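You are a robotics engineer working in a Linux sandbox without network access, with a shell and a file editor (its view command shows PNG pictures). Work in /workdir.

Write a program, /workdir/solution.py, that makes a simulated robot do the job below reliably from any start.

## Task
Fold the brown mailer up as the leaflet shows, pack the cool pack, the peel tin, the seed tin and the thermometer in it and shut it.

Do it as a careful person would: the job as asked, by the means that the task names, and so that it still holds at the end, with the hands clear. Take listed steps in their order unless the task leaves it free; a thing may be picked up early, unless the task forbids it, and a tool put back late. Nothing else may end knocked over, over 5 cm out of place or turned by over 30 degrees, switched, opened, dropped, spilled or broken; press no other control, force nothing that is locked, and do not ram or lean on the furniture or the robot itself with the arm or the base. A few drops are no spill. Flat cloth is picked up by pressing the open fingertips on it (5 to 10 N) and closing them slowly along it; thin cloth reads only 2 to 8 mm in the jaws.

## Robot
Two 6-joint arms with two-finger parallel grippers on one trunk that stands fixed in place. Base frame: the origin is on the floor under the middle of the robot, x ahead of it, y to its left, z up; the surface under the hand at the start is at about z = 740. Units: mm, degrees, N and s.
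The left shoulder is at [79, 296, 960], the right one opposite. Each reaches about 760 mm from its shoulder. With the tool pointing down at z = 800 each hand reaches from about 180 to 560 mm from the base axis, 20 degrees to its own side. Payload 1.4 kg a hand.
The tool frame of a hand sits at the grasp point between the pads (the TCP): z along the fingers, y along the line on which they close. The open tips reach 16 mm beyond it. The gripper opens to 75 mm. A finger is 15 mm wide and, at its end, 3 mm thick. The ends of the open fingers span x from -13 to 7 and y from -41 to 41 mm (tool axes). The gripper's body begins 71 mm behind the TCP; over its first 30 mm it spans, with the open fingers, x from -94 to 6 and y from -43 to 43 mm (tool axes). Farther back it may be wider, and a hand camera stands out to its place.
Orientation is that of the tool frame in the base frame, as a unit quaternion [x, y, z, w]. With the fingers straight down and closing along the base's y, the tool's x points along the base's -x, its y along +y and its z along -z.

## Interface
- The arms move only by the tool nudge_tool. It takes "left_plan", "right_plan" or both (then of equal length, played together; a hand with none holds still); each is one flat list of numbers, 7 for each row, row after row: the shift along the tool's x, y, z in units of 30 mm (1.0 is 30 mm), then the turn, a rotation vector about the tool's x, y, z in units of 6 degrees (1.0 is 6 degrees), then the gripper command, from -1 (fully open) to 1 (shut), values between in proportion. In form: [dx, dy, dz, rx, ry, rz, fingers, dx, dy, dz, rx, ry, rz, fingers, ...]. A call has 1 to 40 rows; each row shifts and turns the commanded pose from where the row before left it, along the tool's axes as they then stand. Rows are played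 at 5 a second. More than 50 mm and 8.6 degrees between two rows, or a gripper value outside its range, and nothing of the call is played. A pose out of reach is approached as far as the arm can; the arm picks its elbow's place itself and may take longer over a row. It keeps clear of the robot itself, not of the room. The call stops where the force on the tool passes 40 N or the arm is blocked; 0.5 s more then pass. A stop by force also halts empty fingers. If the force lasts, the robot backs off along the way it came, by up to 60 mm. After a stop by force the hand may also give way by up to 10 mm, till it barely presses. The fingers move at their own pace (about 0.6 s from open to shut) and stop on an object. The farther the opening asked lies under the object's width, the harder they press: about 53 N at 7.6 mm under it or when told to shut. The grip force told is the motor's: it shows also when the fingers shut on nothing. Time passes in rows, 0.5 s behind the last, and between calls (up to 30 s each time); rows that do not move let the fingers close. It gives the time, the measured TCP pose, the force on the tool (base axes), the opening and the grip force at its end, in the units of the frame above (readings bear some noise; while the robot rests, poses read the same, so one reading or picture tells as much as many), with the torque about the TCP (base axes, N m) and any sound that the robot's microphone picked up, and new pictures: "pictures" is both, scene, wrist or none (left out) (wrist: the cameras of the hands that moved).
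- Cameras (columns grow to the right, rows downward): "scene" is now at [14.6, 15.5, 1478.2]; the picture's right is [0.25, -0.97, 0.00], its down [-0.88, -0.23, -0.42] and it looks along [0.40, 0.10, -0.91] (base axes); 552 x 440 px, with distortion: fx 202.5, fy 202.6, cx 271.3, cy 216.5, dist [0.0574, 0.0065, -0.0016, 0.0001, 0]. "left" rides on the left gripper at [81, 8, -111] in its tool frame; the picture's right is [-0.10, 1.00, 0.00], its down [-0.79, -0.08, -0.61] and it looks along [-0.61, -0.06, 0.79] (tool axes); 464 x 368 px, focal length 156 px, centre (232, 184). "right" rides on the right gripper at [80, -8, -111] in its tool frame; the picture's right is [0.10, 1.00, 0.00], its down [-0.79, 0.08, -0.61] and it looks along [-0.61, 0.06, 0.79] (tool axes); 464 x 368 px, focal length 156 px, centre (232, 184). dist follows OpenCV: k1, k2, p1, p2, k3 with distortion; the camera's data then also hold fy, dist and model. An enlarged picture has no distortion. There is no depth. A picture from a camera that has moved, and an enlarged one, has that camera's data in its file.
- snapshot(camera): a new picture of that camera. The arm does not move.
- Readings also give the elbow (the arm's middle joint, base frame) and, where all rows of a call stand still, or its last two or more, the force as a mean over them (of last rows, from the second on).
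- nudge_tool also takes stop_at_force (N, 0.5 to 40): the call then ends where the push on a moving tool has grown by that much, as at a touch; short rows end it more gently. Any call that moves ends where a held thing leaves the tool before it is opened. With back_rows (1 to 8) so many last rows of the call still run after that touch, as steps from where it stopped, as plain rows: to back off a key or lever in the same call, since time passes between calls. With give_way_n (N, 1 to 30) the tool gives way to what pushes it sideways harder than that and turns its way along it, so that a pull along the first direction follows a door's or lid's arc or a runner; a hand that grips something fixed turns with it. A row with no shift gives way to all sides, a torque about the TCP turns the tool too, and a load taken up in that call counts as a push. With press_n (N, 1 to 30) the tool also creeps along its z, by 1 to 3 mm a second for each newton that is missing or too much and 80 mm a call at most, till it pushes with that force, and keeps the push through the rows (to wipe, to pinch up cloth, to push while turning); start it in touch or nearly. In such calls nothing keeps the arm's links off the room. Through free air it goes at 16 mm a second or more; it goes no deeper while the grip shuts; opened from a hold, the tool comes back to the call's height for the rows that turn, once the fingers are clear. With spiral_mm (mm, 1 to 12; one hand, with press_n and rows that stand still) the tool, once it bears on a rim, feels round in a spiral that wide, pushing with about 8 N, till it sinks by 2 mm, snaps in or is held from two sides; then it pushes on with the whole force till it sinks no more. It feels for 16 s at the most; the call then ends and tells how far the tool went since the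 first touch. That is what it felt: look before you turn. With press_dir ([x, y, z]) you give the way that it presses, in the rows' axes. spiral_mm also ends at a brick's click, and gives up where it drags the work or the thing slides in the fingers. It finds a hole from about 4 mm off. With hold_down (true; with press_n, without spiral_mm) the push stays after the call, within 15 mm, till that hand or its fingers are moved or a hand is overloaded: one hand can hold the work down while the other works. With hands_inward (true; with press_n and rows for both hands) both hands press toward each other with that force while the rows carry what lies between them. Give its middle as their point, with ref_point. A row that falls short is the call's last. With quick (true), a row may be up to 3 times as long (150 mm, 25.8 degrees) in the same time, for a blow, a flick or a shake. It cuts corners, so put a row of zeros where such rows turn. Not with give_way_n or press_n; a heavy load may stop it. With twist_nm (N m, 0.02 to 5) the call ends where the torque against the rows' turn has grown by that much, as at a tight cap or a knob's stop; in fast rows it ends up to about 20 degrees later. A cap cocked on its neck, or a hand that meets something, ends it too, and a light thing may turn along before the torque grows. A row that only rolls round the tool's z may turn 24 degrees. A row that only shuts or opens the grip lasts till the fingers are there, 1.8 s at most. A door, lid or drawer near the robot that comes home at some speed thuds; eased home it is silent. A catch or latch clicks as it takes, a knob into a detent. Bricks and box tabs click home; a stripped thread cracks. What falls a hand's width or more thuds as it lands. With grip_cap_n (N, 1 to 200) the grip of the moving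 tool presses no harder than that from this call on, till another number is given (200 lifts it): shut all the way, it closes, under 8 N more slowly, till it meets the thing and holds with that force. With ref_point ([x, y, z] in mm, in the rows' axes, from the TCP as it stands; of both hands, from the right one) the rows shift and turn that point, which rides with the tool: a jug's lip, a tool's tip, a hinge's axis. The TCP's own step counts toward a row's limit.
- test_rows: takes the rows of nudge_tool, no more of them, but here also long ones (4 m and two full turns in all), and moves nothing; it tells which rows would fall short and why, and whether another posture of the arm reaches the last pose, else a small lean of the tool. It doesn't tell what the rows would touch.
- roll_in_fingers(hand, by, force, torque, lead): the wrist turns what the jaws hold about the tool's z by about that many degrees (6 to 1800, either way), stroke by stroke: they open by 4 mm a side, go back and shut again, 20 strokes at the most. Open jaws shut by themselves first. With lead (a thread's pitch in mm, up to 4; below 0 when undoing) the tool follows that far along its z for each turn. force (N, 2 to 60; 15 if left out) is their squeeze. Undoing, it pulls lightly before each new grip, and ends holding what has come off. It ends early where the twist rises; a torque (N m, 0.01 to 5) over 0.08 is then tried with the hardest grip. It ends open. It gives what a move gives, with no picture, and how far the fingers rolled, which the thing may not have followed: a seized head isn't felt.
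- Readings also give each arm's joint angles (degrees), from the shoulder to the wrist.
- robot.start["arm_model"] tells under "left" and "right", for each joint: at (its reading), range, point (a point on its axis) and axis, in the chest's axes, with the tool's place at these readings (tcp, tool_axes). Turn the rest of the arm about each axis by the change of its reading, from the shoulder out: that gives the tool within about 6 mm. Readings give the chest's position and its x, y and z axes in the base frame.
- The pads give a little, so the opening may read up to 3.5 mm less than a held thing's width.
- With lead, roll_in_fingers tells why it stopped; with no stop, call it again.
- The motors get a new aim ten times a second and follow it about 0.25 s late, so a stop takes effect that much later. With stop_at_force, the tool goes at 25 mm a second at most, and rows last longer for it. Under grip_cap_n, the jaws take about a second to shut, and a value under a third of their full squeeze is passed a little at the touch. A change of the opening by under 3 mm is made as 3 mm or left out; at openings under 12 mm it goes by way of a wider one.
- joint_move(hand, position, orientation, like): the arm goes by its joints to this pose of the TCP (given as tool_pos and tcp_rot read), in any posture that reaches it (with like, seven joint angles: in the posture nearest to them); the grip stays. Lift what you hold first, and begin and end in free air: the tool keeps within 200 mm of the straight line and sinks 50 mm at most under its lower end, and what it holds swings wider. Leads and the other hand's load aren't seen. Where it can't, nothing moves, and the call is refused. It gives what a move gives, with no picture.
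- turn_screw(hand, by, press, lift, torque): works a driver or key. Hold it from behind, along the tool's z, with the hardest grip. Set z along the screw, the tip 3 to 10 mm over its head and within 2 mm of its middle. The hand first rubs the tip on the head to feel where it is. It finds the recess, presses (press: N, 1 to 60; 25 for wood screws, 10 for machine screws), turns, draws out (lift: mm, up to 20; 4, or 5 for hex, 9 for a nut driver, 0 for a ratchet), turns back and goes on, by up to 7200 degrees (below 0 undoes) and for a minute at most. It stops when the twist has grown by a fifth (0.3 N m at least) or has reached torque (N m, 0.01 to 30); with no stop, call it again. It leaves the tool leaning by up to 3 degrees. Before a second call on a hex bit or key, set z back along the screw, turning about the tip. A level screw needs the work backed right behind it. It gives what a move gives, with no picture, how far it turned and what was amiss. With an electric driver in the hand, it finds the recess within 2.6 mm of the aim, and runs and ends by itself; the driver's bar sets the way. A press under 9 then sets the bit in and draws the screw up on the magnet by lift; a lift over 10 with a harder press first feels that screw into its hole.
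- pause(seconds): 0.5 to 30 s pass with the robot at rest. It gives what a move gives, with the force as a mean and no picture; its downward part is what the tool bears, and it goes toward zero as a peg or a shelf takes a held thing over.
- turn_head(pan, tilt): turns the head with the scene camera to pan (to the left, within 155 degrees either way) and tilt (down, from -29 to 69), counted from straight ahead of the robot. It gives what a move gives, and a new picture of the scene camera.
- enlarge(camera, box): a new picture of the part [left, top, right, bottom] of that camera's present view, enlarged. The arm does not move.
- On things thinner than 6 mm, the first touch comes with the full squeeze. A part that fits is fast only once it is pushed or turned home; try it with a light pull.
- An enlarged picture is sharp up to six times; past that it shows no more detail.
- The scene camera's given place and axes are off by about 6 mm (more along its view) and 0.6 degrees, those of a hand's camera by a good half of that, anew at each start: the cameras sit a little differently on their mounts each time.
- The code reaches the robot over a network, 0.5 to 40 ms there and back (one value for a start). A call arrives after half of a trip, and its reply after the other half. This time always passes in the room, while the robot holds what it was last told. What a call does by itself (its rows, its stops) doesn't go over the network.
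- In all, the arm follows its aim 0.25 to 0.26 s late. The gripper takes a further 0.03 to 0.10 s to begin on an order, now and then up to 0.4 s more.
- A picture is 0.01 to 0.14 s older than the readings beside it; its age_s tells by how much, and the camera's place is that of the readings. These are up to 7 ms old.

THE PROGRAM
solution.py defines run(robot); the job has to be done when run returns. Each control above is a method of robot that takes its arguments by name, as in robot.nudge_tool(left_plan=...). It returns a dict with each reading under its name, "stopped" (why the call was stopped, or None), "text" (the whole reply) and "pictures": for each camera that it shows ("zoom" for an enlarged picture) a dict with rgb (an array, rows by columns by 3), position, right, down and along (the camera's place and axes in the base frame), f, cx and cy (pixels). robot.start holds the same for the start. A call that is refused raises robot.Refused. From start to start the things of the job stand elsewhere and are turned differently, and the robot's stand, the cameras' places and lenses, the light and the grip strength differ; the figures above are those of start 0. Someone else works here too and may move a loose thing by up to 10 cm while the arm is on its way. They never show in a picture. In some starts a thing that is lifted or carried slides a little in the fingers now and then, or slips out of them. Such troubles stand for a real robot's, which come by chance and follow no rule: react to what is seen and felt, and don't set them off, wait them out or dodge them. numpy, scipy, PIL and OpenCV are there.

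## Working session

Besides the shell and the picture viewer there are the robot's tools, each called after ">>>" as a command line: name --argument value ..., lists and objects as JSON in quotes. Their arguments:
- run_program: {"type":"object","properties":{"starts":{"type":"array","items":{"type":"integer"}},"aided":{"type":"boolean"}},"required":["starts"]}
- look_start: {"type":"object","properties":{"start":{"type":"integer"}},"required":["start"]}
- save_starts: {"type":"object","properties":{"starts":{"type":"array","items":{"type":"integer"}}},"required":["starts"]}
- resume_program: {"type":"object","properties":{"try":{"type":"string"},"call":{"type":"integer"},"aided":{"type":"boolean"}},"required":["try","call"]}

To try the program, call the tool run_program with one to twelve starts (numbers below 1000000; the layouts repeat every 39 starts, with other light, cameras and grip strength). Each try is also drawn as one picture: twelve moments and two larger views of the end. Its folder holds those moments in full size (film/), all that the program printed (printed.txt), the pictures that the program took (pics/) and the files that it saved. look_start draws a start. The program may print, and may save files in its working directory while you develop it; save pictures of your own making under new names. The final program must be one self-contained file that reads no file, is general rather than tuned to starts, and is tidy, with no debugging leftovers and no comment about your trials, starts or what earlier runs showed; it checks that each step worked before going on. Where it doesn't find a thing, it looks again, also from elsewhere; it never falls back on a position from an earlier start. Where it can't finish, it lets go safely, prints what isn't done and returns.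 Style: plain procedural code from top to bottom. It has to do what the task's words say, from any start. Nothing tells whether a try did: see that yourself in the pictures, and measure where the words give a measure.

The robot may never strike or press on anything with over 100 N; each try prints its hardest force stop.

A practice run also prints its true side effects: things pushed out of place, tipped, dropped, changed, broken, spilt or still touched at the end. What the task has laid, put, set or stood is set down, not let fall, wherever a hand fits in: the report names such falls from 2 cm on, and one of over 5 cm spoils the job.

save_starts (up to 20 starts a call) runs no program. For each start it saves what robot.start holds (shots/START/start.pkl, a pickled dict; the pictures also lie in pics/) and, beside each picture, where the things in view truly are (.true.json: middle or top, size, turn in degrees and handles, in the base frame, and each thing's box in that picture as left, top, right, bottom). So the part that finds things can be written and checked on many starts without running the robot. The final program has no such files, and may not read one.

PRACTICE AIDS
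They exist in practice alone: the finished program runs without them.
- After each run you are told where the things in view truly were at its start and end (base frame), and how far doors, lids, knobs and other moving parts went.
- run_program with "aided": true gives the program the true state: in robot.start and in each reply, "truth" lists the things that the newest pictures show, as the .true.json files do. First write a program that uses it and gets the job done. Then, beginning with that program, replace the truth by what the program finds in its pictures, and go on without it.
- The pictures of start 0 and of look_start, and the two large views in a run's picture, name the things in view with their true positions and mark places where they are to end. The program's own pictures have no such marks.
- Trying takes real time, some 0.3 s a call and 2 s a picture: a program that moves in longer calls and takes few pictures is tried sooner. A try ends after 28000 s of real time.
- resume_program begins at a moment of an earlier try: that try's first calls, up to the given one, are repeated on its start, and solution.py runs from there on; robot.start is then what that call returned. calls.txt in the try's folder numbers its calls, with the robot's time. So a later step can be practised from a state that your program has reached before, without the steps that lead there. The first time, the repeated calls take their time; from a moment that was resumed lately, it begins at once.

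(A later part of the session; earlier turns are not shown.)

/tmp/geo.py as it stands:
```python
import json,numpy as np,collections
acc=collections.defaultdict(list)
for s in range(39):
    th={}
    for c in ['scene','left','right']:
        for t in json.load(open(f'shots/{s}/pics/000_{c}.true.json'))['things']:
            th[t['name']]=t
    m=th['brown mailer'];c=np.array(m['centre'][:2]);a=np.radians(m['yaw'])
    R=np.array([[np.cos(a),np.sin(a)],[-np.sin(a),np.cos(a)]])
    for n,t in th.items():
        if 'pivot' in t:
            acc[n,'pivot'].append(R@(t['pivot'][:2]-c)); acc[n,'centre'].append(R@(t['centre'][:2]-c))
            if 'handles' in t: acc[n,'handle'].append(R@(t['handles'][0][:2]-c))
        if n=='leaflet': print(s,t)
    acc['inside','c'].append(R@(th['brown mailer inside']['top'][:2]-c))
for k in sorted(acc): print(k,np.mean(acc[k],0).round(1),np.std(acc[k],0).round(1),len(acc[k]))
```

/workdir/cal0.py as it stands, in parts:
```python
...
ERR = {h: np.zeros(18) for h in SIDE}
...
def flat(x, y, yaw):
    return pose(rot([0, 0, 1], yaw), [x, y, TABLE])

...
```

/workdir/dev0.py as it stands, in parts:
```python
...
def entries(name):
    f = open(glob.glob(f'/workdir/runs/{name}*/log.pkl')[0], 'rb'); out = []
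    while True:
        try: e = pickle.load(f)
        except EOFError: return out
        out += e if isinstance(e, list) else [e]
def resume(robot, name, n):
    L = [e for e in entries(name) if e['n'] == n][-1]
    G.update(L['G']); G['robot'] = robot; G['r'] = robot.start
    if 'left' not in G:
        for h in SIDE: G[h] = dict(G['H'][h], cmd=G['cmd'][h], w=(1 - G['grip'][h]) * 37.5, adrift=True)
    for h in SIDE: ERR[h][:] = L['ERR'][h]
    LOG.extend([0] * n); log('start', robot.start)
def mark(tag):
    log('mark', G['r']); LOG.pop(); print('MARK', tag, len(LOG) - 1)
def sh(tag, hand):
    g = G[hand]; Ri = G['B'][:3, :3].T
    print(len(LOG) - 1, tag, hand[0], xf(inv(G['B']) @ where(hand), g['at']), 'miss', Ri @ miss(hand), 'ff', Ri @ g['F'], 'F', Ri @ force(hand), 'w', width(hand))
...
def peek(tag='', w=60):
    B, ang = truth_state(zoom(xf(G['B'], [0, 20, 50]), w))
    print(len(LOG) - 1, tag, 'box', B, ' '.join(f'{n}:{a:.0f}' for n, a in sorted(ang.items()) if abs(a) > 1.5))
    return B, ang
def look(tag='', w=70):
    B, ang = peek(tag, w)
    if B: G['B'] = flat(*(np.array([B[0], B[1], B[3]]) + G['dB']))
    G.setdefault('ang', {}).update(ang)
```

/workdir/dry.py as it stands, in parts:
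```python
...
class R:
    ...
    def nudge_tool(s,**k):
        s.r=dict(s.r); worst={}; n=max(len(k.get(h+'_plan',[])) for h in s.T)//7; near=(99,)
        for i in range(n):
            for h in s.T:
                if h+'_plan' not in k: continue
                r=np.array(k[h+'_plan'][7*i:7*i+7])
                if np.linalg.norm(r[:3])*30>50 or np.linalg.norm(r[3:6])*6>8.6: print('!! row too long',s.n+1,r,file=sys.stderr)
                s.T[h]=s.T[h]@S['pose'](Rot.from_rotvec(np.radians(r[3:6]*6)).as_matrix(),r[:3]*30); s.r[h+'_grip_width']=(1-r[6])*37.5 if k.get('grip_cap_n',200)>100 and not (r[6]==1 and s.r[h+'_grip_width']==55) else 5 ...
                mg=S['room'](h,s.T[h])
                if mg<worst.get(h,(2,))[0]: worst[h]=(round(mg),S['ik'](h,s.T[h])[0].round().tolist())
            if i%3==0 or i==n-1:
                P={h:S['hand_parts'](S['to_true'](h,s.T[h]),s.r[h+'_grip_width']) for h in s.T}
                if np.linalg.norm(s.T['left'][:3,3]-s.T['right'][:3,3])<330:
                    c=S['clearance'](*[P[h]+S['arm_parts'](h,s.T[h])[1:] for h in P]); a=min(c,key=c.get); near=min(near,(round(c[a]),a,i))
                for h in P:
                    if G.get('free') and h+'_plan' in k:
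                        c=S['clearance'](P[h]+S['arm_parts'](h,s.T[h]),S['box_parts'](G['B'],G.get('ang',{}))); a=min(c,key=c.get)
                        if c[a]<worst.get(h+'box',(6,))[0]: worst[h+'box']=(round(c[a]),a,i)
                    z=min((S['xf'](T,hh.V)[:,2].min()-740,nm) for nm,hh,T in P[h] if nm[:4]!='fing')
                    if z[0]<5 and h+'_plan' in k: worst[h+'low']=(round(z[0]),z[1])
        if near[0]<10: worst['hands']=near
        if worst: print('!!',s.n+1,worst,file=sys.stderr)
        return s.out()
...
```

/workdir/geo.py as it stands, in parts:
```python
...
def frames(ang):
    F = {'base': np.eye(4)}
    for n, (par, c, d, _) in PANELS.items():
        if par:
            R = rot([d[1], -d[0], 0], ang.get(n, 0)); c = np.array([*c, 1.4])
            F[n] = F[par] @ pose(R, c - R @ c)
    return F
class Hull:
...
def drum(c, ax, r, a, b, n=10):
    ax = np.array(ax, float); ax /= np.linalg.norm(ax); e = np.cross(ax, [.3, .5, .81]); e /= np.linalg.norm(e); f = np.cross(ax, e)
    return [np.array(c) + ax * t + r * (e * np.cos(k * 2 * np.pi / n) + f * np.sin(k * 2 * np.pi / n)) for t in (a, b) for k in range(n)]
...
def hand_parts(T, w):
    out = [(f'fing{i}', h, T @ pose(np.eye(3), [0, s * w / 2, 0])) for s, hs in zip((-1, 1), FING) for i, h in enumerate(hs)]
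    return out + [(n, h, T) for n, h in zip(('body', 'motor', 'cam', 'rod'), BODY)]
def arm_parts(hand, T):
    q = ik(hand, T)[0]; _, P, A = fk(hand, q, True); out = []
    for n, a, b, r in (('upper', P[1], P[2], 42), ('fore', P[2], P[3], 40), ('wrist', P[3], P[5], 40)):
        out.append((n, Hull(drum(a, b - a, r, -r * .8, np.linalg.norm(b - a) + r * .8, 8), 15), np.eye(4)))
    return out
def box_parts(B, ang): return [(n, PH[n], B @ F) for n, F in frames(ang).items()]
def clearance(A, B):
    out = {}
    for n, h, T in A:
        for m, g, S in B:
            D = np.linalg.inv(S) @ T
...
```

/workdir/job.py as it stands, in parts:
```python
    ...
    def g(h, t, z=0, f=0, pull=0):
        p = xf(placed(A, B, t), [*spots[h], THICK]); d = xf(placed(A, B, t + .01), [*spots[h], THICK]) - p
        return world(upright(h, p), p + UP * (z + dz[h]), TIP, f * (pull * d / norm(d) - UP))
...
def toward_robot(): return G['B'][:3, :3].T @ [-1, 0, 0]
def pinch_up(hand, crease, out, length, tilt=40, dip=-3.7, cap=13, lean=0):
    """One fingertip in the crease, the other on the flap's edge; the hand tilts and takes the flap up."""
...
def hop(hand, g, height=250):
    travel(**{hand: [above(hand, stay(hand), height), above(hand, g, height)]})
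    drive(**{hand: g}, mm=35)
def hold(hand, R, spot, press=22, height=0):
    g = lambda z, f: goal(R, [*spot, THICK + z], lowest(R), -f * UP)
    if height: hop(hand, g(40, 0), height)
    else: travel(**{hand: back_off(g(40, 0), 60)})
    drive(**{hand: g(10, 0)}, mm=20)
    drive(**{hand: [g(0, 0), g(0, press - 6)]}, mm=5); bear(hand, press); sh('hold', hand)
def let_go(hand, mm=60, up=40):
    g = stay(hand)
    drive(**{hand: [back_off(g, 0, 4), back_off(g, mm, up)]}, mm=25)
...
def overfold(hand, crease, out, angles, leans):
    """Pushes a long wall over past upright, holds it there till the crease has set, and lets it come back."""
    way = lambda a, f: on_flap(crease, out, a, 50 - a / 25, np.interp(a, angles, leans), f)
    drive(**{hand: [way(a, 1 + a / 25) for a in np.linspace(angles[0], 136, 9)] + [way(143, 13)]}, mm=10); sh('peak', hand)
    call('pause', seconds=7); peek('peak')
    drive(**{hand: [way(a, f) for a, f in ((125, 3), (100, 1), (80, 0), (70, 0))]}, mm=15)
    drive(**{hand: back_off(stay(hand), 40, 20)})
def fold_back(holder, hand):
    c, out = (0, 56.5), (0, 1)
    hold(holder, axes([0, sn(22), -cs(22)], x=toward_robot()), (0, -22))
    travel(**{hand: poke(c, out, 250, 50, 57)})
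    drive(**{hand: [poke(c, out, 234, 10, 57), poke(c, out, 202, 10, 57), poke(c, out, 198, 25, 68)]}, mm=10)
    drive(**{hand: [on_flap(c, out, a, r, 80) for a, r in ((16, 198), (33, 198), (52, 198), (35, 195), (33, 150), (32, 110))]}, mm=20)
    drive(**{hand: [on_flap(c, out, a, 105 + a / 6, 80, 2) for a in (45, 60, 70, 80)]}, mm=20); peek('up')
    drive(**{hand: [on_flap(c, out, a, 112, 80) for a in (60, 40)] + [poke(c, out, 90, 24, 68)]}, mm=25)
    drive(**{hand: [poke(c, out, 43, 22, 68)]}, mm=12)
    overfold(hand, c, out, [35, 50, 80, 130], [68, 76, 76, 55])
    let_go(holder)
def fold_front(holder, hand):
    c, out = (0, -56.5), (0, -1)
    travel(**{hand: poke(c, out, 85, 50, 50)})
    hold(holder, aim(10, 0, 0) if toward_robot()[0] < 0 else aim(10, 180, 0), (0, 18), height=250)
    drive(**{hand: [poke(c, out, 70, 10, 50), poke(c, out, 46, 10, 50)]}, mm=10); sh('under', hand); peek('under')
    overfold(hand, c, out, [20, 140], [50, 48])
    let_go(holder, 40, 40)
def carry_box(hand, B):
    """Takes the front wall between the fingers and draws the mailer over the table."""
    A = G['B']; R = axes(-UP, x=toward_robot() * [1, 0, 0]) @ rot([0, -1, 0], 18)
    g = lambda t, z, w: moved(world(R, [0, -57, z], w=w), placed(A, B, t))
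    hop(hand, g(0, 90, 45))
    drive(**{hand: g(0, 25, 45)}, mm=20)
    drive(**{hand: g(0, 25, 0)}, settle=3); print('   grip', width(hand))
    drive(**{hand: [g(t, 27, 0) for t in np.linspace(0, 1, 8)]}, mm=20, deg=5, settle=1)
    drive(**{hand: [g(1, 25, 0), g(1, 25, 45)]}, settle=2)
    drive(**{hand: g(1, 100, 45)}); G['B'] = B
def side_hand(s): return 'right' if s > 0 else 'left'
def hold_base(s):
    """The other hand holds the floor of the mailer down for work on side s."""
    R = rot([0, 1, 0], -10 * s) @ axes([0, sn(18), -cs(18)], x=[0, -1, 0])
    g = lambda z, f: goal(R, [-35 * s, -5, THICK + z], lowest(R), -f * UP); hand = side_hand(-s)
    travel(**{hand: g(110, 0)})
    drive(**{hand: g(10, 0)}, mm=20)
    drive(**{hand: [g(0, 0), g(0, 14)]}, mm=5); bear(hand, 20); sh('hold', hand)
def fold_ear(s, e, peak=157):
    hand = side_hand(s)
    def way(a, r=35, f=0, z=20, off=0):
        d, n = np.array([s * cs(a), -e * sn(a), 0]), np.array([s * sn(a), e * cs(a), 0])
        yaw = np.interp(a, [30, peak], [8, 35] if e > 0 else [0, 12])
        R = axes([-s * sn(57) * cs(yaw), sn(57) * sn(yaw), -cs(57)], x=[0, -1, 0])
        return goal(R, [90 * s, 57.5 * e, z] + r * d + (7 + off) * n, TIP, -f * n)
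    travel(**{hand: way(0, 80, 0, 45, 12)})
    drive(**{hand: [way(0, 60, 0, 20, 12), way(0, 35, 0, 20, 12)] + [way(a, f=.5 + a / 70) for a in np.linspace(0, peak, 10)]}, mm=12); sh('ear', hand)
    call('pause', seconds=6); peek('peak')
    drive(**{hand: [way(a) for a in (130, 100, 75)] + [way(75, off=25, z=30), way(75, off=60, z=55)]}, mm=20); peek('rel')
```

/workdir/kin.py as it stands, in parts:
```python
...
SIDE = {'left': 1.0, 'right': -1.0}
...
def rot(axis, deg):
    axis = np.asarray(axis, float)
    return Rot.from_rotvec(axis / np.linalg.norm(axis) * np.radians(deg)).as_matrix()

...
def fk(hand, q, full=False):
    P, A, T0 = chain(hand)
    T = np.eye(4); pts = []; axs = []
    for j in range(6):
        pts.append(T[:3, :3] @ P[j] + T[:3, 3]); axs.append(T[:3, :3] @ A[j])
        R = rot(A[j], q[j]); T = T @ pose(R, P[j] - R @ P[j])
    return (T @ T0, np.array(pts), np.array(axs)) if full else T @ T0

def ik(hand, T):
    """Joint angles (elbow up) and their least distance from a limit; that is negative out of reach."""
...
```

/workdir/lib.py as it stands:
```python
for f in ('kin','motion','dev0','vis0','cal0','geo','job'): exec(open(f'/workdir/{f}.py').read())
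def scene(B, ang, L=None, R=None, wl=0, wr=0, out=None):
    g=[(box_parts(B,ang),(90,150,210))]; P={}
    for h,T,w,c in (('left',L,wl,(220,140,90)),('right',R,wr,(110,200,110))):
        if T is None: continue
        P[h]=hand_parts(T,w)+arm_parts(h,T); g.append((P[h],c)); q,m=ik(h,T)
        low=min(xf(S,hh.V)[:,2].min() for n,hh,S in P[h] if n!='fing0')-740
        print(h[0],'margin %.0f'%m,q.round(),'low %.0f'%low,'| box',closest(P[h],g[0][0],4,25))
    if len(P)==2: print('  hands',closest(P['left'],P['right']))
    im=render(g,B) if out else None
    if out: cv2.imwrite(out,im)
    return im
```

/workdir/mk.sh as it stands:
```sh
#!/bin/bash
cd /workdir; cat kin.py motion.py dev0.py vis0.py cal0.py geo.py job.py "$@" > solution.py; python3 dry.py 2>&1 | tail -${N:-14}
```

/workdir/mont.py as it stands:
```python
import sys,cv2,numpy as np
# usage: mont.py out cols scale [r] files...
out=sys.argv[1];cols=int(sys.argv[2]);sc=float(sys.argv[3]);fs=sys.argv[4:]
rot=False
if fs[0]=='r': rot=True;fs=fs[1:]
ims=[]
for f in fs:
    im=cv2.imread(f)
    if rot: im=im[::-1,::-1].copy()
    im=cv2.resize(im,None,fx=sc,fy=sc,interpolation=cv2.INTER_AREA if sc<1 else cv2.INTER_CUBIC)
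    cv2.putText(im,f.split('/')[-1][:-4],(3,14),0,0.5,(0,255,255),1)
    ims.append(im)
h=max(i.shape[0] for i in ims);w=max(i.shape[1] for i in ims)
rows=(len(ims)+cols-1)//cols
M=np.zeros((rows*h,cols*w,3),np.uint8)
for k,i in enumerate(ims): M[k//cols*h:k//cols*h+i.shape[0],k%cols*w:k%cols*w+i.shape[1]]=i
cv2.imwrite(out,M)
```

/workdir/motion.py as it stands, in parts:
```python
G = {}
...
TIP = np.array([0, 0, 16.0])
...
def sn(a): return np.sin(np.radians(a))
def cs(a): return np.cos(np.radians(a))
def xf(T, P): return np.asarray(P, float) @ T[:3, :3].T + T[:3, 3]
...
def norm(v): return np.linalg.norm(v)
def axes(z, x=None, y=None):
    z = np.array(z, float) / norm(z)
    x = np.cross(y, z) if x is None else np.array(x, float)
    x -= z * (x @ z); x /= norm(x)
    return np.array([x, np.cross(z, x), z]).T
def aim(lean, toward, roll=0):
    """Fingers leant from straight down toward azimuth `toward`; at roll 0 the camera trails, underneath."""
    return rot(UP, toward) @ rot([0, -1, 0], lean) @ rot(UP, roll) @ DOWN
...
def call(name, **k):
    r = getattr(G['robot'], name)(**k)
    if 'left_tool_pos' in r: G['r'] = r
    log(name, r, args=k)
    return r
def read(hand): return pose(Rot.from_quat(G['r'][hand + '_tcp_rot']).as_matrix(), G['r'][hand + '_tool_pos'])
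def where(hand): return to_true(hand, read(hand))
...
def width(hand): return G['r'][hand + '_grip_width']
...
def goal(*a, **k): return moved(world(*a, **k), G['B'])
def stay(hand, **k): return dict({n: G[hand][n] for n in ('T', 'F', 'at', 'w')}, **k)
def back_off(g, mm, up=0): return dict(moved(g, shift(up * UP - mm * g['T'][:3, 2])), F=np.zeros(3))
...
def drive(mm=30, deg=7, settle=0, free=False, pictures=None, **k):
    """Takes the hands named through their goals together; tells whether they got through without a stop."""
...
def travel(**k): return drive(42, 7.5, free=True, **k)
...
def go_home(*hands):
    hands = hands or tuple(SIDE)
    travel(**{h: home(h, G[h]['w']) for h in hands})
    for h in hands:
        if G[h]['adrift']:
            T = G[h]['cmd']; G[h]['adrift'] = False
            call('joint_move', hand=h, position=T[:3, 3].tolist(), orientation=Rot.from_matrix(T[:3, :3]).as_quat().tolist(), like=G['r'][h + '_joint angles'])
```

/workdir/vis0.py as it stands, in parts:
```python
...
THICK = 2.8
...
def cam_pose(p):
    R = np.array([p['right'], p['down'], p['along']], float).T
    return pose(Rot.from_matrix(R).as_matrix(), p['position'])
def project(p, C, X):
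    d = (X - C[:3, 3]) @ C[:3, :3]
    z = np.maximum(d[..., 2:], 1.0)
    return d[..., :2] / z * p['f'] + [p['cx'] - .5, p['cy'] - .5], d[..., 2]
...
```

>>> resume_program --try "031_start24" --call 57 --aided true

```text
start 24: the program ran to its end; ended at 268 s after 86 calls; force stops 0; side effects: post box is still touched; picture: runs/043_start24/film.png
truly, at the start (base frame, mm): brown mailer middle [415.0, -8.0, 741.0], turned -72.0 degrees; cool pack middle [483.0, 480.0, 749.0], turned -146.0 degrees; brown mailer inside top [419.0, -6.0, 743.0], turned -72.0 degrees; peel tin middle [507.0, 230.0, 749.0], turned -20.0 degrees; seed tin middle [605.0, -152.0, 749.0], turned -138.0 degrees; thermometer middle [508.0, -346.0, 748.0], turned -20.0 degrees; brown mailer right front ear middle [372.0, -143.0, 741.0], turned to -0.0 degrees (shut 90.0, open 0.0); brown mailer left inner wall middle [357.0, 170.0, 741.0], turned to 0.0 degrees (shut 90.0, open 0.0); brown mailer right inner wall middle [474.0, -185.0, 741.0], turned to 0.0 degrees (shut 90.0, open 0.0); brown mailer right wall top middle [464.0, -155.0, 741.0], turned to 0.0 degrees (shut 90.0, open 0.0); brown mailer left wall top middle [367.0, 139.0, 741.0], turned to 0.0 degrees (shut 90.0, open 0.0); brown mailer right outer wall middle [454.0, -124.0, 741.0], turned to -0.0 degrees (shut 90.0, open 0.0)
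truly, at the end (base frame, mm): brown mailer middle [371.0, 15.0, 741.0], turned -90.0 degrees; cool pack middle [483.0, 480.0, 749.0], turned -146.0 degrees; brown mailer inside top [375.0, 15.0, 743.0], turned -90.0 degrees; peel tin middle [488.0, 257.0, 749.0], turned -55.0 degrees; seed tin middle [605.0, -152.0, 749.0], turned -138.0 degrees; thermometer middle [508.0, -346.0, 748.0], turned -20.0 degrees; brown mailer front wall middle [306.0, 15.0, 769.0], turned to 73.4 degrees (shut 90.0, open 0.0); brown mailer right inner wall middle [370.0, -172.0, 742.0], turned to -0.1 degrees (shut 90.0, open 0.0); brown mailer right wall top middle [370.0, -140.0, 742.0], turned to 0.1 degrees (shut 90.0, open 0.0); brown mailer back wall middle [446.0, 15.0, 764.0], turned to 51.2 degrees (shut 90.0, open 0.0); brown mailer left outer wall middle [372.0, 138.0, 742.0], turned to 0.1 degrees (shut 90.0, open 0.0); brown mailer right outer wall middle [370.0, -107.0, 742.0], turned to 0.2 degrees (shut 90.0, open 0.0); brown mailer right front ear middle [330.0, -74.0, 775.0], turned to 91.0 degrees (shut 90.0, open 0.0); brown mailer left front ear middle [303.0, 130.0, 767.0], turned to -8.6 degrees (shut 90.0, open 0.0); brown mailer left back ear middle [446.0, 130.0, 763.0], turned to -1.0 degrees (shut 90.0, open 0.0); brown mailer left wall top middle [372.0, 170.0, 742.0], turned to -0.1 degrees (shut 90.0, open 0.0)
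truly, parts that move: brown mailer right front ear turns from 90 (shut) to 0 (open) degrees: -0 at the start, -22.1 to 161.7 on the way, 91 at the end; brown mailer left inner wall turns from 90 (shut) to 0 (open) degrees: 0 at the start, 0 to 0.2 on the way, 0.2 at the end; brown mailer right inner wall turns from 90 (shut) to 0 (open) degrees: 0 at the start, -0.1 to 0 on the way, -0.1 at the end; brown mailer right wall top turns from 90 (shut) to 0 (open) degrees: 0 at the start, 0 to 0.2 on the way, 0.1 at the end; brown mailer left wall top turns from 90 (shut) to 0 (open) degrees: 0 at the start, -0.2 to 0 on the way, -0.1 at the end; brown mailer right outer wall turns from 90 (shut) to 0 (open) degrees: -0 at the start, -0 to 0.9 on the way, 0.2 at the end; brown mailer tuck flap turns from 90 (shut) to 0 (open) degrees: 0.4 at the start, 0.4 to 44.9 on the way, 20.8 at the end; brown mailer front wall turns from 90 (shut) to 0 (open) degrees: 0 at the start, 0 to 144.3 on the way, 73.4 at the end
58  box (336.0, -56.0, 742.0, -3.0, 0) 
   shut 58.8 19.1
   tilt 7 58.0 18.5
   tilt 24.0 53.6 16.6
   tilt 40 51.7 15.8
67 pinched box (335.0, -60.0, 741.0, -2.0, 0) front:45
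71  box (336.0, -52.0, 742.0, -3.0, 0) front:21
   shut 52.8 16.3
   tilt 7 51.7 15.9
   tilt 24.0 48.6 17.9
   tilt 40 46.8 14.8
81 pinched box (336.0, -48.0, 742.0, -3.0, 0) front:21 tuck:45
85  box (347.0, -55.0, 742.0, 0.0, 0) front:21 tuck:23
MARK tuck 85
89 hold r [ -2.7 -23.9  -0.3] miss [2.7 1.9 0.9] ff [  0.   0. -16.] F [ 0.4 -4.  20.7] w 0.0
94 up box (347.0, -55.0, 741.0, 0.0, 0) back:72 front:21 lid:15 tuck:22
   NOTE 97 the right forearm leant on something, up to 5 N
97 peak l [-1.7 17.6 35.1] miss [ 1.7  4.4 -5.9] ff [  0.   -7.8 -10.4] F [-0.5 12.2 15.1] w 0.0
99 peak box (347.0, -55.0, 741.0, 0.0, 0) back:138 bearL:-8 bearR:-8 front:21 lid:-25
   NOTE 100 the right forearm leant on something, up to 5 N
103  box (347.0, -55.0, 741.0, 0.0, 0) back:78 front:21 lid:-8 tuck:21
MARK back 103
108 hold l [-2.4 19.3  1. ] miss [ 2.4 -1.3  1.8] ff [  0.   0. -16.] F [-1.  -0.2 20.7] w 0.0
109 under r [  -1.3 -103.1    9.3] miss [1.3 0.6 0.7] ff [0. 0. 0.] F [ 4.1 -2.  -3.8] w 0.0
110 under box (347.0, -55.0, 741.0, 0.0, 0) back:78 front:21 lid:-8
111 peak r [ -4.2 -23.8  28.1] miss [4.2 1.9 1.1] ff [  0.    7.8 -10.4] F [ -0.6 -11.9  14.1] w 0.0
113 peak box (347.0, -54.0, 741.0, 0.0, 0) back:78 fearL:-22 fearR:-22 front:144 lid:-8
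117  box (347.0, -54.0, 741.0, 0.0, 0) back:78 fearL:-9 fearR:-9 front:85 lid:-8 tuck:21
MARK front 117
   grip 2.1
126  box (366.0, 8.0, 741.0, -89.0, 0) back:73 fearL:-9 fearR:-9 front:85 lid:-9
MARK turned 127
130 hold l [-36.2  -8.4   0.5] miss [1.2 3.4 2.3] ff [  0.   0. -14.] F [-1.3 -1.3 19.8] w 0.0
132 ear r [59.5 33.5 19.7] miss [1.  3.9 0.3] ff [-1.1  2.5  0. ] F [ 1.4 -2.4  3.9] w 0.0
134 peak box (366.0, 8.0, 741.0, -89.0, 0) back:36 bearR:133 fearL:-9 fearR:-9 front:85
136 rel box (367.0, 8.0, 741.0, -89.0, 0) back:49 bearR:66 fearL:-9 front:85
138 ear r [ 60.6 -44.4  18.3] miss [-0.1  7.   1.7] ff [-1.1 -2.5  0. ] F [ 0.4  2.6 -3.6] w 0.0
140 peak box (371.0, 15.0, 741.0, -90.0, 0) back:51 bearR:66 fearL:-9 fearR:157 front:73
142 rel box (371.0, 15.0, 741.0, -90.0, 0) back:51 fearL:-9 fearR:91 front:73
143  box (371.0, 15.0, 741.0, -90.0, 0) back:51 fearL:-9 fearR:91 front:73
MARK earsR 143
```

```bash
cd /workdir/runs/043_start24 && python3 ../../mont.py ../../tmp/m.png 3 0.9 L099_zoom.png L117_zoom.png L126_zoom.png L134_zoom.png L140_zoom.png L143_zoom.png
```

```text
(no output)
```

View /workdir/tmp/m.png

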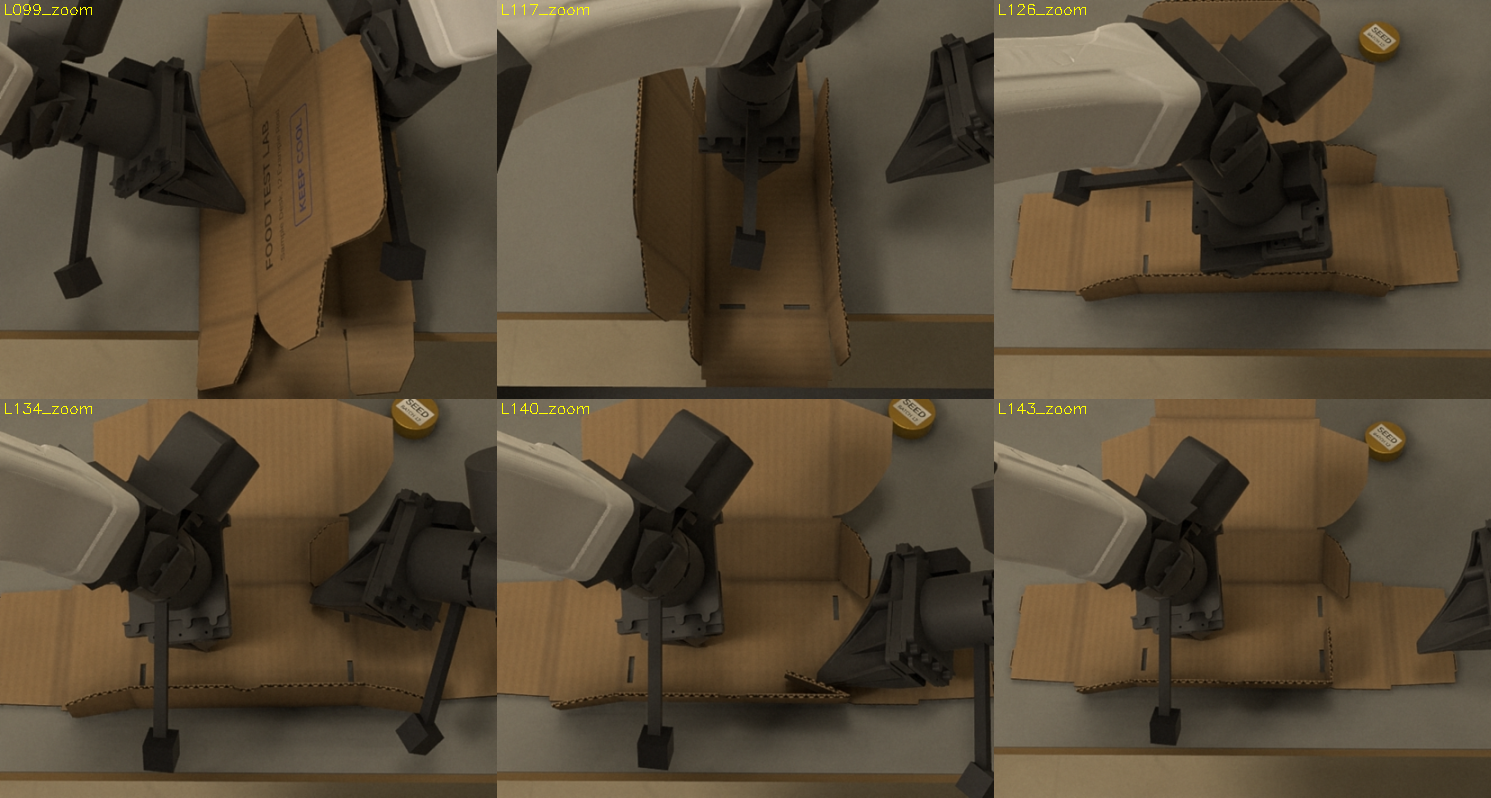

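```bash
cd /workdir
python3 - <<'E'
s=open('job.py').read()
s=s.replace("axes([0, sn(22), -cs(22)], x=toward_robot()), (0, -22))","axes([0, sn(44), -cs(44)], x=toward_robot()), (0, -36))")
s=s.replace("[way(143, 13)]","[way(144, 16)]")
s=s.replace("    hop(hand, g(0, 90, 45))\n","    drive(**{hand: g(0, 85, 45)})\n").replace("let_go(holder, 40, 40)\n","let_go(holder, 0, 85)\n")
a=s.index("def fold_ear")
s=s[:a]+'''def fold_ear(s, e):
    hand = side_hand(s); wall = 'back' if e > 0 else 'front'; W = frames({wall: G['ang'][wall]})[wall]
    def way(a, r=28, f=0, z=20, off=0):
        d, n = np.array([s * cs(a), 0, sn(a)]), np.array([s * sn(a), 0, -cs(a)])
        yaw = np.interp(a, [30, 145], [8, 32] if e > 0 else [0, 10])
        R = axes([-s * sn(57) * cs(yaw), sn(57) * sn(yaw), -cs(57)], x=[0, -1, 0])
        p = xf(W, [90 * s, (56.5 + z) * e, 1.4] + r * d + (7 + off) * n); p[2] = z
        return goal(R, p, TIP, [-f * s * sn(min(a, 90)), -f * e * cs(min(a, 90)), 0])
    travel(**{hand: way(0, 80, 0, 45, 12)})
    drive(**{hand: [way(0, 60, 0, 20, 12), way(0, 32, 0, 20, 12)] + [way(a, 30 - a / 30, .5 + a / 70) for a in range(0, 101, 20)]}, mm=12); peek('100')
    drive(**{hand: [way(a, r, f) for a, r, f in ((120, 30, 2.5), (135, 36, 3.5), (146, 42, 4.5))]}, mm=12); sh('ear', hand)
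    call('pause', seconds=6); peek('peak')
    drive(**{hand: [way(125, 32), way(95), way(75, off=25, z=25), way(75, off=60, z=55)]}, mm=20); look('rel')
'''
open('job.py','w').write(s)
E
cat > e9.py <<'E'
def run(robot):
    resume(robot,'043',85);look();G['ang'].update(front=85,back=85)
    fold_back('right','left');look();mark('back')
    fold_front('left','right');look();mark('front')
    go_home('right');carry_box('left',flat(365,0,-90));look();go_home();look();mark('turned')
    hold_base(1)
    fold_ear(1,1);fold_ear(1,-1);mark('earsR')
E
./mk.sh e9.py
```

```text
!! 95 {'leftlow': (4, 'body')}
!! 96 {'leftlow': (2, 'body')}
!! 128 {'leftbox': (2, ('fing3', 'tuck'), 8)}
dry run ok, calls 146
```

>>> resume_program --try "043_start24" --call 85 --aided true

```text
start 24: the program ran to its end; ended at 269 s after 65 calls; force stops 0; side effects: post box is still touched; picture: runs/044_start24/film.png
truly, at the start (base frame, mm): brown mailer middle [415.0, -8.0, 741.0], turned -72.0 degrees; cool pack middle [483.0, 480.0, 749.0], turned -146.0 degrees; brown mailer inside top [419.0, -6.0, 743.0], turned -72.0 degrees; peel tin middle [507.0, 230.0, 749.0], turned -20.0 degrees; seed tin middle [605.0, -152.0, 749.0], turned -138.0 degrees; thermometer middle [508.0, -346.0, 748.0], turned -20.0 degrees; brown mailer right front ear middle [372.0, -143.0, 741.0], turned to -0.0 degrees (shut 90.0, open 0.0); brown mailer left inner wall middle [357.0, 170.0, 741.0], turned to 0.0 degrees (shut 90.0, open 0.0); brown mailer right inner wall middle [474.0, -185.0, 741.0], turned to 0.0 degrees (shut 90.0, open 0.0); brown mailer right wall top middle [464.0, -155.0, 741.0], turned to 0.0 degrees (shut 90.0, open 0.0); brown mailer left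 wall top middle [367.0, 139.0, 741.0], turned to 0.0 degrees (shut 90.0, open 0.0); brown mailer right outer wall middle [454.0, -124.0, 741.0], turned to -0.0 degrees (shut 90.0, open 0.0)
truly, at the end (base frame, mm): brown mailer middle [374.0, 15.0, 741.0], turned -90.0 degrees; cool pack middle [483.0, 480.0, 749.0], turned -146.0 degrees; brown mailer inside top [378.0, 15.0, 743.0], turned -90.0 degrees; peel tin middle [488.0, 257.0, 749.0], turned -55.0 degrees; seed tin middle [605.0, -152.0, 749.0], turned -138.0 degrees; thermometer middle [508.0, -346.0, 748.0], turned -20.0 degrees; brown mailer front wall middle [311.0, 15.0, 770.0], turned to 77.5 degrees (shut 90.0, open 0.0); brown mailer right inner wall middle [373.0, -172.0, 742.0], turned to -0.1 degrees (shut 90.0, open 0.0); brown mailer back wall middle [442.0, 14.0, 768.0], turned to 67.2 degrees (shut 90.0, open 0.0); brown mailer right wall top middle [373.0, -140.0, 742.0], turned to 0.1 degrees (shut 90.0, open 0.0); brown mailer left outer wall middle [375.0, 137.0, 742.0], turned to 0.2 degrees (shut 90.0, open 0.0); brown mailer right front ear middle [335.0, -78.0, 774.0], turned to 82.2 degrees (shut 90.0, open 0.0); brown mailer left front ear middle [307.0, 129.0, 767.0], turned to -12.6 degrees (shut 90.0, open 0.0); brown mailer right outer wall middle [373.0, -108.0, 742.0], turned to 0.0 degrees (shut 90.0, open 0.0); brown mailer left back ear middle [444.0, 129.0, 766.0], turned to -6.3 degrees (shut 90.0, open 0.0); brown mailer left wall top middle [375.0, 170.0, 742.0], turned to -0.2 degrees (shut 90.0, open 0.0)
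truly, parts that move: brown mailer right front ear turns from 90 (shut) to 0 (open) degrees: -0 at the start, -27.9 to 141.3 on the way, 82.2 at the end; brown mailer left inner wall turns from 90 (shut) to 0 (open) degrees: 0 at the start, 0 to 0.2 on the way, 0.1 at the end; brown mailer right inner wall turns from 90 (shut) to 0 (open) degrees: 0 at the start, -0.1 to 0 on the way, -0.1 at the end; brown mailer right wall top turns from 90 (shut) to 0 (open) degrees: 0 at the start, 0 to 0.2 on the way, 0.1 at the end; brown mailer left wall top turns from 90 (shut) to 0 (open) degrees: 0 at the start, -0.2 to 0 on the way, -0.2 at the end; brown mailer right outer wall turns from 90 (shut) to 0 (open) degrees: -0 at the start, -0 to 0.6 on the way, 0 at the end; brown mailer tuck flap turns from 90 (shut) to 0 (open) degrees: 0.4 at the start, 0.4 to 72.5 on the way, 64.9 at the end; brown mailer front wall turns from 90 (shut) to 0 (open) degrees: 0 at the start, 0 to 147 on the way, 77.5 at the end
86  box (347.0, -55.0, 742.0, 0.0, 0) front:21 tuck:23
91 hold r [ -2.9 -35.9  -2.2] miss [ 2.9 -0.1 -0.9] ff [  0.   0. -16.] F [-0.6 -6.5 18.8] w 0.0
96 up box (347.0, -54.0, 742.0, 0.0, 0) back:72 front:21 lid:17 tuck:22
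99 peak l [-1.6 16.6 32.9] miss [ 1.6  5.  -4.3] ff [  0.   -9.4 -12.9] F [-1.2 11.  14.1] w 0.0
101 peak box (347.0, -54.0, 741.0, 0.0, 0) back:143 bearL:-19 bearR:-19 front:21 lid:-4 tuck:18
105  box (347.0, -54.0, 741.0, 0.0, 0) back:83 bearL:-6 bearR:-6 front:21 lid:4 tuck:18
MARK back 105
110 hold l [-1.5 18.7  1. ] miss [ 1.5 -0.7  1.8] ff [  0.   0. -16.] F [-1.9  2.5 20.2] w 0.0
111 under r [  -0.4 -103.    10.2] miss [ 0.4  0.5 -0.2] ff [0. 0. 0.] F [ 3.5 -4.  -3.8] w 0.0
112 under box (348.0, -54.0, 741.0, 0.0, 0) back:70 bearL:-6 bearR:-6 front:21 lid:4
113 peak r [ -3.4 -22.   27.6] miss [3.4 0.5 0.9] ff [  0.    9.4 -12.9] F [  1.4 -11.5  14.2] w 0.0
115 peak box (348.0, -54.0, 741.0, 0.0, 0) back:70 bearL:-6 bearR:-6 fearL:-28 fearR:-28 front:147 lid:4
119  box (348.0, -54.0, 741.0, 0.0, 0) back:70 bearL:-6 bearR:-6 fearL:-13 fearR:-13 front:86 lid:4 tuck:65
MARK front 119
   grip 2.1
127  box (367.0, 5.0, 741.0, -89.0, 0) back:71 fearL:-13 fearR:-13 front:86 lid:4 tuck:65
129  box (367.0, 5.0, 741.0, -89.0, 0) fearL:-13 fearR:-13
MARK turned 129
134 hold l [-36.2  -8.6   0.2] miss [1.2 3.6 2.2] ff [  0.   0. -14.] F [-4.5 -4.4 23. ] w 0.0
137 100 box (367.0, 5.0, 741.0, -89.0, 0) back:67 bearR:95 fearL:-13 fearR:-13 front:86
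138 ear r [53.8 28.6 22. ] miss [ 5.3  6.6 -2. ] ff [-4.5 -0.   0. ] F [ 0.   1.5 -3. ] w 0.0
140 peak box (367.0, 5.0, 741.0, -89.0, 0) back:67 bearL:-6 bearR:147 fearL:-13 fearR:-13 front:86
142 rel box (367.0, 5.0, 741.0, -89.0, 0) back:66 bearL:-6 bearR:87 fearL:-13 front:86
145 100 box (374.0, 15.0, 741.0, -90.0, 0) back:67 bearL:-6 bearR:86 fearL:-13 fearR:68 front:86
146 ear r [ 57.3 -30.3  21.6] miss [ 1.8  1.8 -1.6] ff [-4.5  0.   0. ] F [ 0.1  2.8 -2.2] w 0.0
148 peak box (374.0, 15.0, 741.0, -90.0, 0) back:67 bearL:-6 bearR:86 fearL:-13 fearR:141 front:78
150 rel box (374.0, 15.0, 741.0, -90.0, 0) back:67 bearL:-6 fearL:-13 fearR:82 front:78
MARK earsR 150
```

```bash
cd /workdir && python3 - <<'E'
s=open('geo.py').read()
old=s[s.index("def arm_parts"):s.index("def box_parts")]
new='''def arm_parts(hand, T):
    q = ik(hand, T)[0]; _, P, A = fk(hand, q, True); out = []
    a5 = (P[4] - P[5]) / 39.5; up = P[3] - P[5]; up /= np.linalg.norm(up)
    for n, a, b, r in (('upper', P[1], P[2], 42), ('fore', P[2], P[3], 36)):
        out.append((n, Hull(drum(a, b - a, r, -r * .8, np.linalg.norm(b - a) + r * .5, 8), 15), np.eye(4)))
    out.append(('j4', Hull(drum(P[3], A[3], 33, -38, 38, 10), 12), np.eye(4)))
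    out.append(('j5', Hull(drum(P[5], a5, 31, 30, 92, 10), 12), np.eye(4)))
    out.append(('link', Hull(drum(P[3], A[3], 30, -35, 35, 8) + drum(P[5], a5, 30, 30, 42, 8), 12), np.eye(4)))
    return out
'''
open('geo.py','w').write(s.replace(old,new))
E
cat > ov.py <<'E'
import sys
exec(open('lib.py').read())
run=sys.argv[1]; L=entries(run); ims=[]
for n in map(int,sys.argv[2:]):
    e=[e for e in L if e['n']==n and e['kind']=='enlarge'][0]; r=[x for x in L if x['n']<=n and 'left_tool_pos' in x][-1]; G['r']=r
    for h in SIDE: ERR[h][:]=e['ERR'][h]
    p=e['pics']['zoom']; im=cv2.imread(glob.glob(f'runs/{run}*/L{n:03d}_zoom.png')[0]); im=cv2.convertScaleAbs(im,alpha=1.5)
    for h in SIDE:
        for nm,H,T in hand_parts(where(h),width(h))+arm_parts(h,where(h)):
            q=project(p,cam_pose(p),xf(T,H.V))[0]
            cv2.polylines(im,[cv2.convexHull(q.astype('i4'))],True,(0,255,0) if nm in('j4','j5','link','fore') else (255,200,0),1)
    ims.append(im)
cv2.imwrite('tmp/m.png',np.hstack(ims))
E
python3 ov.py 043 99 126 134
```

```text
(no output)
```

View /workdir/tmp/m.png

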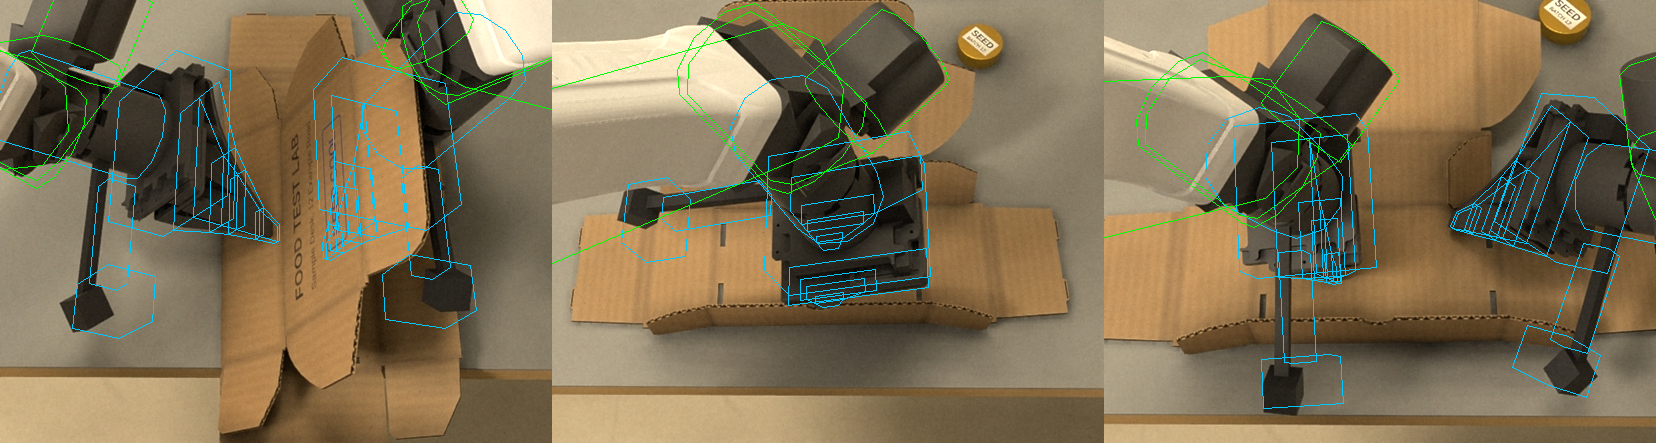

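```bash
cd /workdir && python3 - <<'E'
s=open('job.py').read()
s=s.replace("hold(holder, aim(10, 0, 0) if toward_robot()[0] < 0 else aim(10, 180, 0), (0, 18), height=250)","hold(holder, axes([0, sn(7), -cs(7)], x=toward_robot()) @ rot([0, -1, 0], 12), (0, 12), height=260)")
s=s.replace("[20, 140], [50, 48])","[20, 50, 140], [50, 60, 60]); G['ang']['front'] = 85")
s=s.replace("[68, 76, 76, 55])","[68, 76, 76, 55]); G['ang']['back'] = 84")
s=s.replace("travel(**{hand: way(0, 80, 0, 45, 12)})\n    drive(**{hand: [way(0, 60, 0, 20, 12), way(0, 32, 0, 20, 12)] + [way(a, 30 - a / 30, .5 + a / 70) for a in range(0, 101, 20)]}",
"travel(**{hand: way(-12, 80, 0, 45, clear)})\n    drive(**{hand: [way(-12, 60, 0, 20, clear), way(-12, 40, 0, 20, clear)] + [way(a, 38 - a / 9, .5 + a / 70) for a in range(0, 101, 20)]}")
s=s.replace("    def way(a, r=28,","    clear = 8 if e > 0 else 18\n    def way(a, r=28,")
s=s.replace("look('rel')\n","G['ang']['bear' if e > 0 else 'fear' + 'RL'[s < 0]] = 88; look('rel')\n").replace("G['ang']['bear' if e > 0 else 'fear' + 'RL'[s < 0]]","G['ang'][wall[0] + 'ear' + 'RL'[s < 0]]").replace("z=55)]}, mm=20); G","z=55)]}, mm=20)\n    G")
open('job.py','w').write(s)
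s=open('dry.py').read()
s=s.replace("""                    if G.get('free') and h+'_plan' in k:
                        c=S['clearance'](P[h]+S['arm_parts'](h,s.T[h]),""","""                    if h+'_plan' in k:
                        c=S['clearance']((P[h] if G.get('free') else P[h][8:])+S['arm_parts'](h,s.T[h])[1:],""")
s=s.replace("S['hand_parts'](S['to_true'](h,s.T[h])","S['hand_parts'](S['to_true'](h,s.T[h])")
open('dry.py','w').write(s)
E
sed -i "s/G\['ang'\].update(front=85,back=85)/G['ang'].update(front=21,back=0)/" e9.py; time ./mk.sh e9.py
```

```text
!! 102 {'rightbox': (5, ('body', 'front'), 0)}
!! 111 {'rightbox': (-6, ('body', 'front'), 18), 'hands': (8, ('body', 'fing0'), 12)}
!! 114 {'rightbox': (4, ('body', 'front'), 0)}
!! 122 {'leftbox': (-24, ('motor', 'tuck'), 21)}
!! 123 {'leftbox': (-23, ('motor', 'tuck'), 0)}
!! 124 {'leftbox': (-16, ('motor', 'tuck'), 0)}
!! 128 {'leftbox': (3, ('fing3', 'tuck'), 8)}
!! 129 {'leftbox': (-2, ('body', 'lid'), 4)}
!! 130 {'leftbox': (-2, ('body', 'wingL'), 0)}
!! 132 {'rightbox': (5, ('body', 'wingR'), 14)}
!! 134 {'rightbox': (-12, ('body', 'wingR'), 3)}
!! 137 {'rightbox': (-2, ('body', 'wingR'), 0)}
!! 139 {'right': (1, [-4.0, 29.0, 141.0, 15.0, 30.0, -6.0])}
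dry run ok, calls 146
real	0m16.097s
user	0m16.133s
sys	0m0.143s
```

```bash
cd /workdir && python3 - <<'E'
s=open('job.py').read()
s=s.replace("axes([0, sn(18), -cs(18)], x=[0, -1, 0])","axes([0, sn(22), -cs(22)], x=[0, -1, 0])").replace("[-35 * s, -5, THICK + z]","[-30 * s, -12, THICK + z]")
s=s.replace("[8, 32] if e > 0","[8, 40] if e > 0")
s+='''def leave_base(s):
    hand = side_hand(-s); g = stay(hand)
    drive(**{hand: [back_off(g, 0, 4), back_off(g, 0, 110)]}, mm=25); go_home(hand)
def fold_side(s):
    hand = side_hand(s); c, out = (93.2 * s, -14), (s, 0)
    def way(a, b, lean, f=0, w=0, d=44):
        r = 58.1 * cs(a) + 6.8 * cs(a + b / 2) + (d - 6.8) * cs(a + b) + 1.4 * sn(a + b)
        z = 1.4 + 58.1 * sn(a) + 6.8 * sn(a + b / 2) + (d - 6.8) * sn(a + b) - 1.4 * cs(a + b)
        return tip(r, z, lean, (-f * sn(a + b), f * cs(a + b)), w, np.interp(a + b, [120, 200], [3, 0]))
    def tip(r, z, lean, F=(0, 0), w=0, side=3):
        R = rot([0, s, 0], lean) @ axes([0, sn(20), -cs(20)], x=[0, -1, 0])
        return goal(R, [c[0] + s * r, c[1], z], (0, -(w / 2 + side) * s * np.sign(R[0, 1]), 16), [s * F[0], 0, F[1]], w)
    travel(**{hand: tip(150, 50, 55)})
    drive(**{hand: [tip(132, 11, 55), tip(104, 11, 55)]}, mm=10); sh('under', hand); peek('under')
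    drive(**{hand: [way(a, 20 + .35 * a, np.interp(a, [10, 40, 92], [58, 62, 42]), 1 + a / 50) for a in (10, 25, 40, 55, 70, 82, 92)]}, mm=12); sh('up', hand); peek('up')
    drive(**{hand: way(92, 62, 40, 3, 60)}, settle=2); sh('open', hand); peek('open')
    drive(**{hand: way(91, 90, 22, 3, 54)}, mm=8, deg=4); sh('90', hand); peek('90')
    drive(**{hand: [way(90, 112, 8, 4, 46), way(90, 135, 0, 4, 37)]}, mm=8, deg=4); sh('135', hand); peek('135')
    drive(**{hand: way(90, 160, 0, 0, 22)}, mm=8); sh('160', hand); peek('160')
    drive(**{hand: dict(way(90, 180, 0, 0, 9.6), w=0)}, settle=4); sh('180', hand); peek('180')
    call('pause', seconds=2)
    drive(**{hand: stay(hand, w=30)}, settle=2); peek('rel')
    drive(**{hand: back_off(stay(hand), 0, 70)}); look('end')
'''
open('job.py','w').write(s)
E
cat > e9.py <<'E'
def run(robot):
    resume(robot,'044',105);look()
    fold_front('left','right');look();mark('front')
    go_home('right');carry_box('left',flat(365,0,-90));look();go_home();look();mark('turned')
    for s in (1,-1):
        hold_base(s);fold_ear(s,1);fold_ear(s,-1);go_home(side_hand(s));leave_base(s);look();mark('ears')
    for s in (1,-1):
        pinch_up(side_hand(s),(158.1*s,-10),(s,0),55.4,32,lean=20);go_home(side_hand(s));look();mark('pinch')
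    hold_base(1);fold_side(1)
E
./mk.sh e9.py
```

```text
!! 185 {'rightbox': (-1, ('j5', 'tuck'), 0)}
!! 186 {'rightbox': (5, ('body', 'wingR'), 0)}
!! 190 {'leftbox': (6, ('fing3', 'wingL'), 4)}
!! 195 {'leftbox': (2, ('j5', 'tuck'), 0)}
!! 198 {'leftbox': (-1, ('j5', 'tuck'), 0)}
!! 199 {'leftbox': (5, ('body', 'wingL'), 0)}
!! 203 {'leftbox': (-1, ('body', 'tuck'), 8)}
!! 204 {'leftbox': (1, ('j5', 'tuck'), 4)}
!! 205 {'leftbox': (-2, ('body', 'fearL'), 3)}
!! 215 {'rightbox': (5, ('j5', 'tuck'), 6), 'hands': (6, ('j5', 'j5'), 6)}
!! 217 {'rightbox': (3, ('j5', 'tuck'), 1), 'hands': (6, ('j5', 'j5'), 0)}
!! 219 {'rightbox': (1, ('j5', 'tuck'), 0)}
!! 222 {'rightbox': (1, ('j5', 'tuck'), 0)}
dry run ok, calls 225
```

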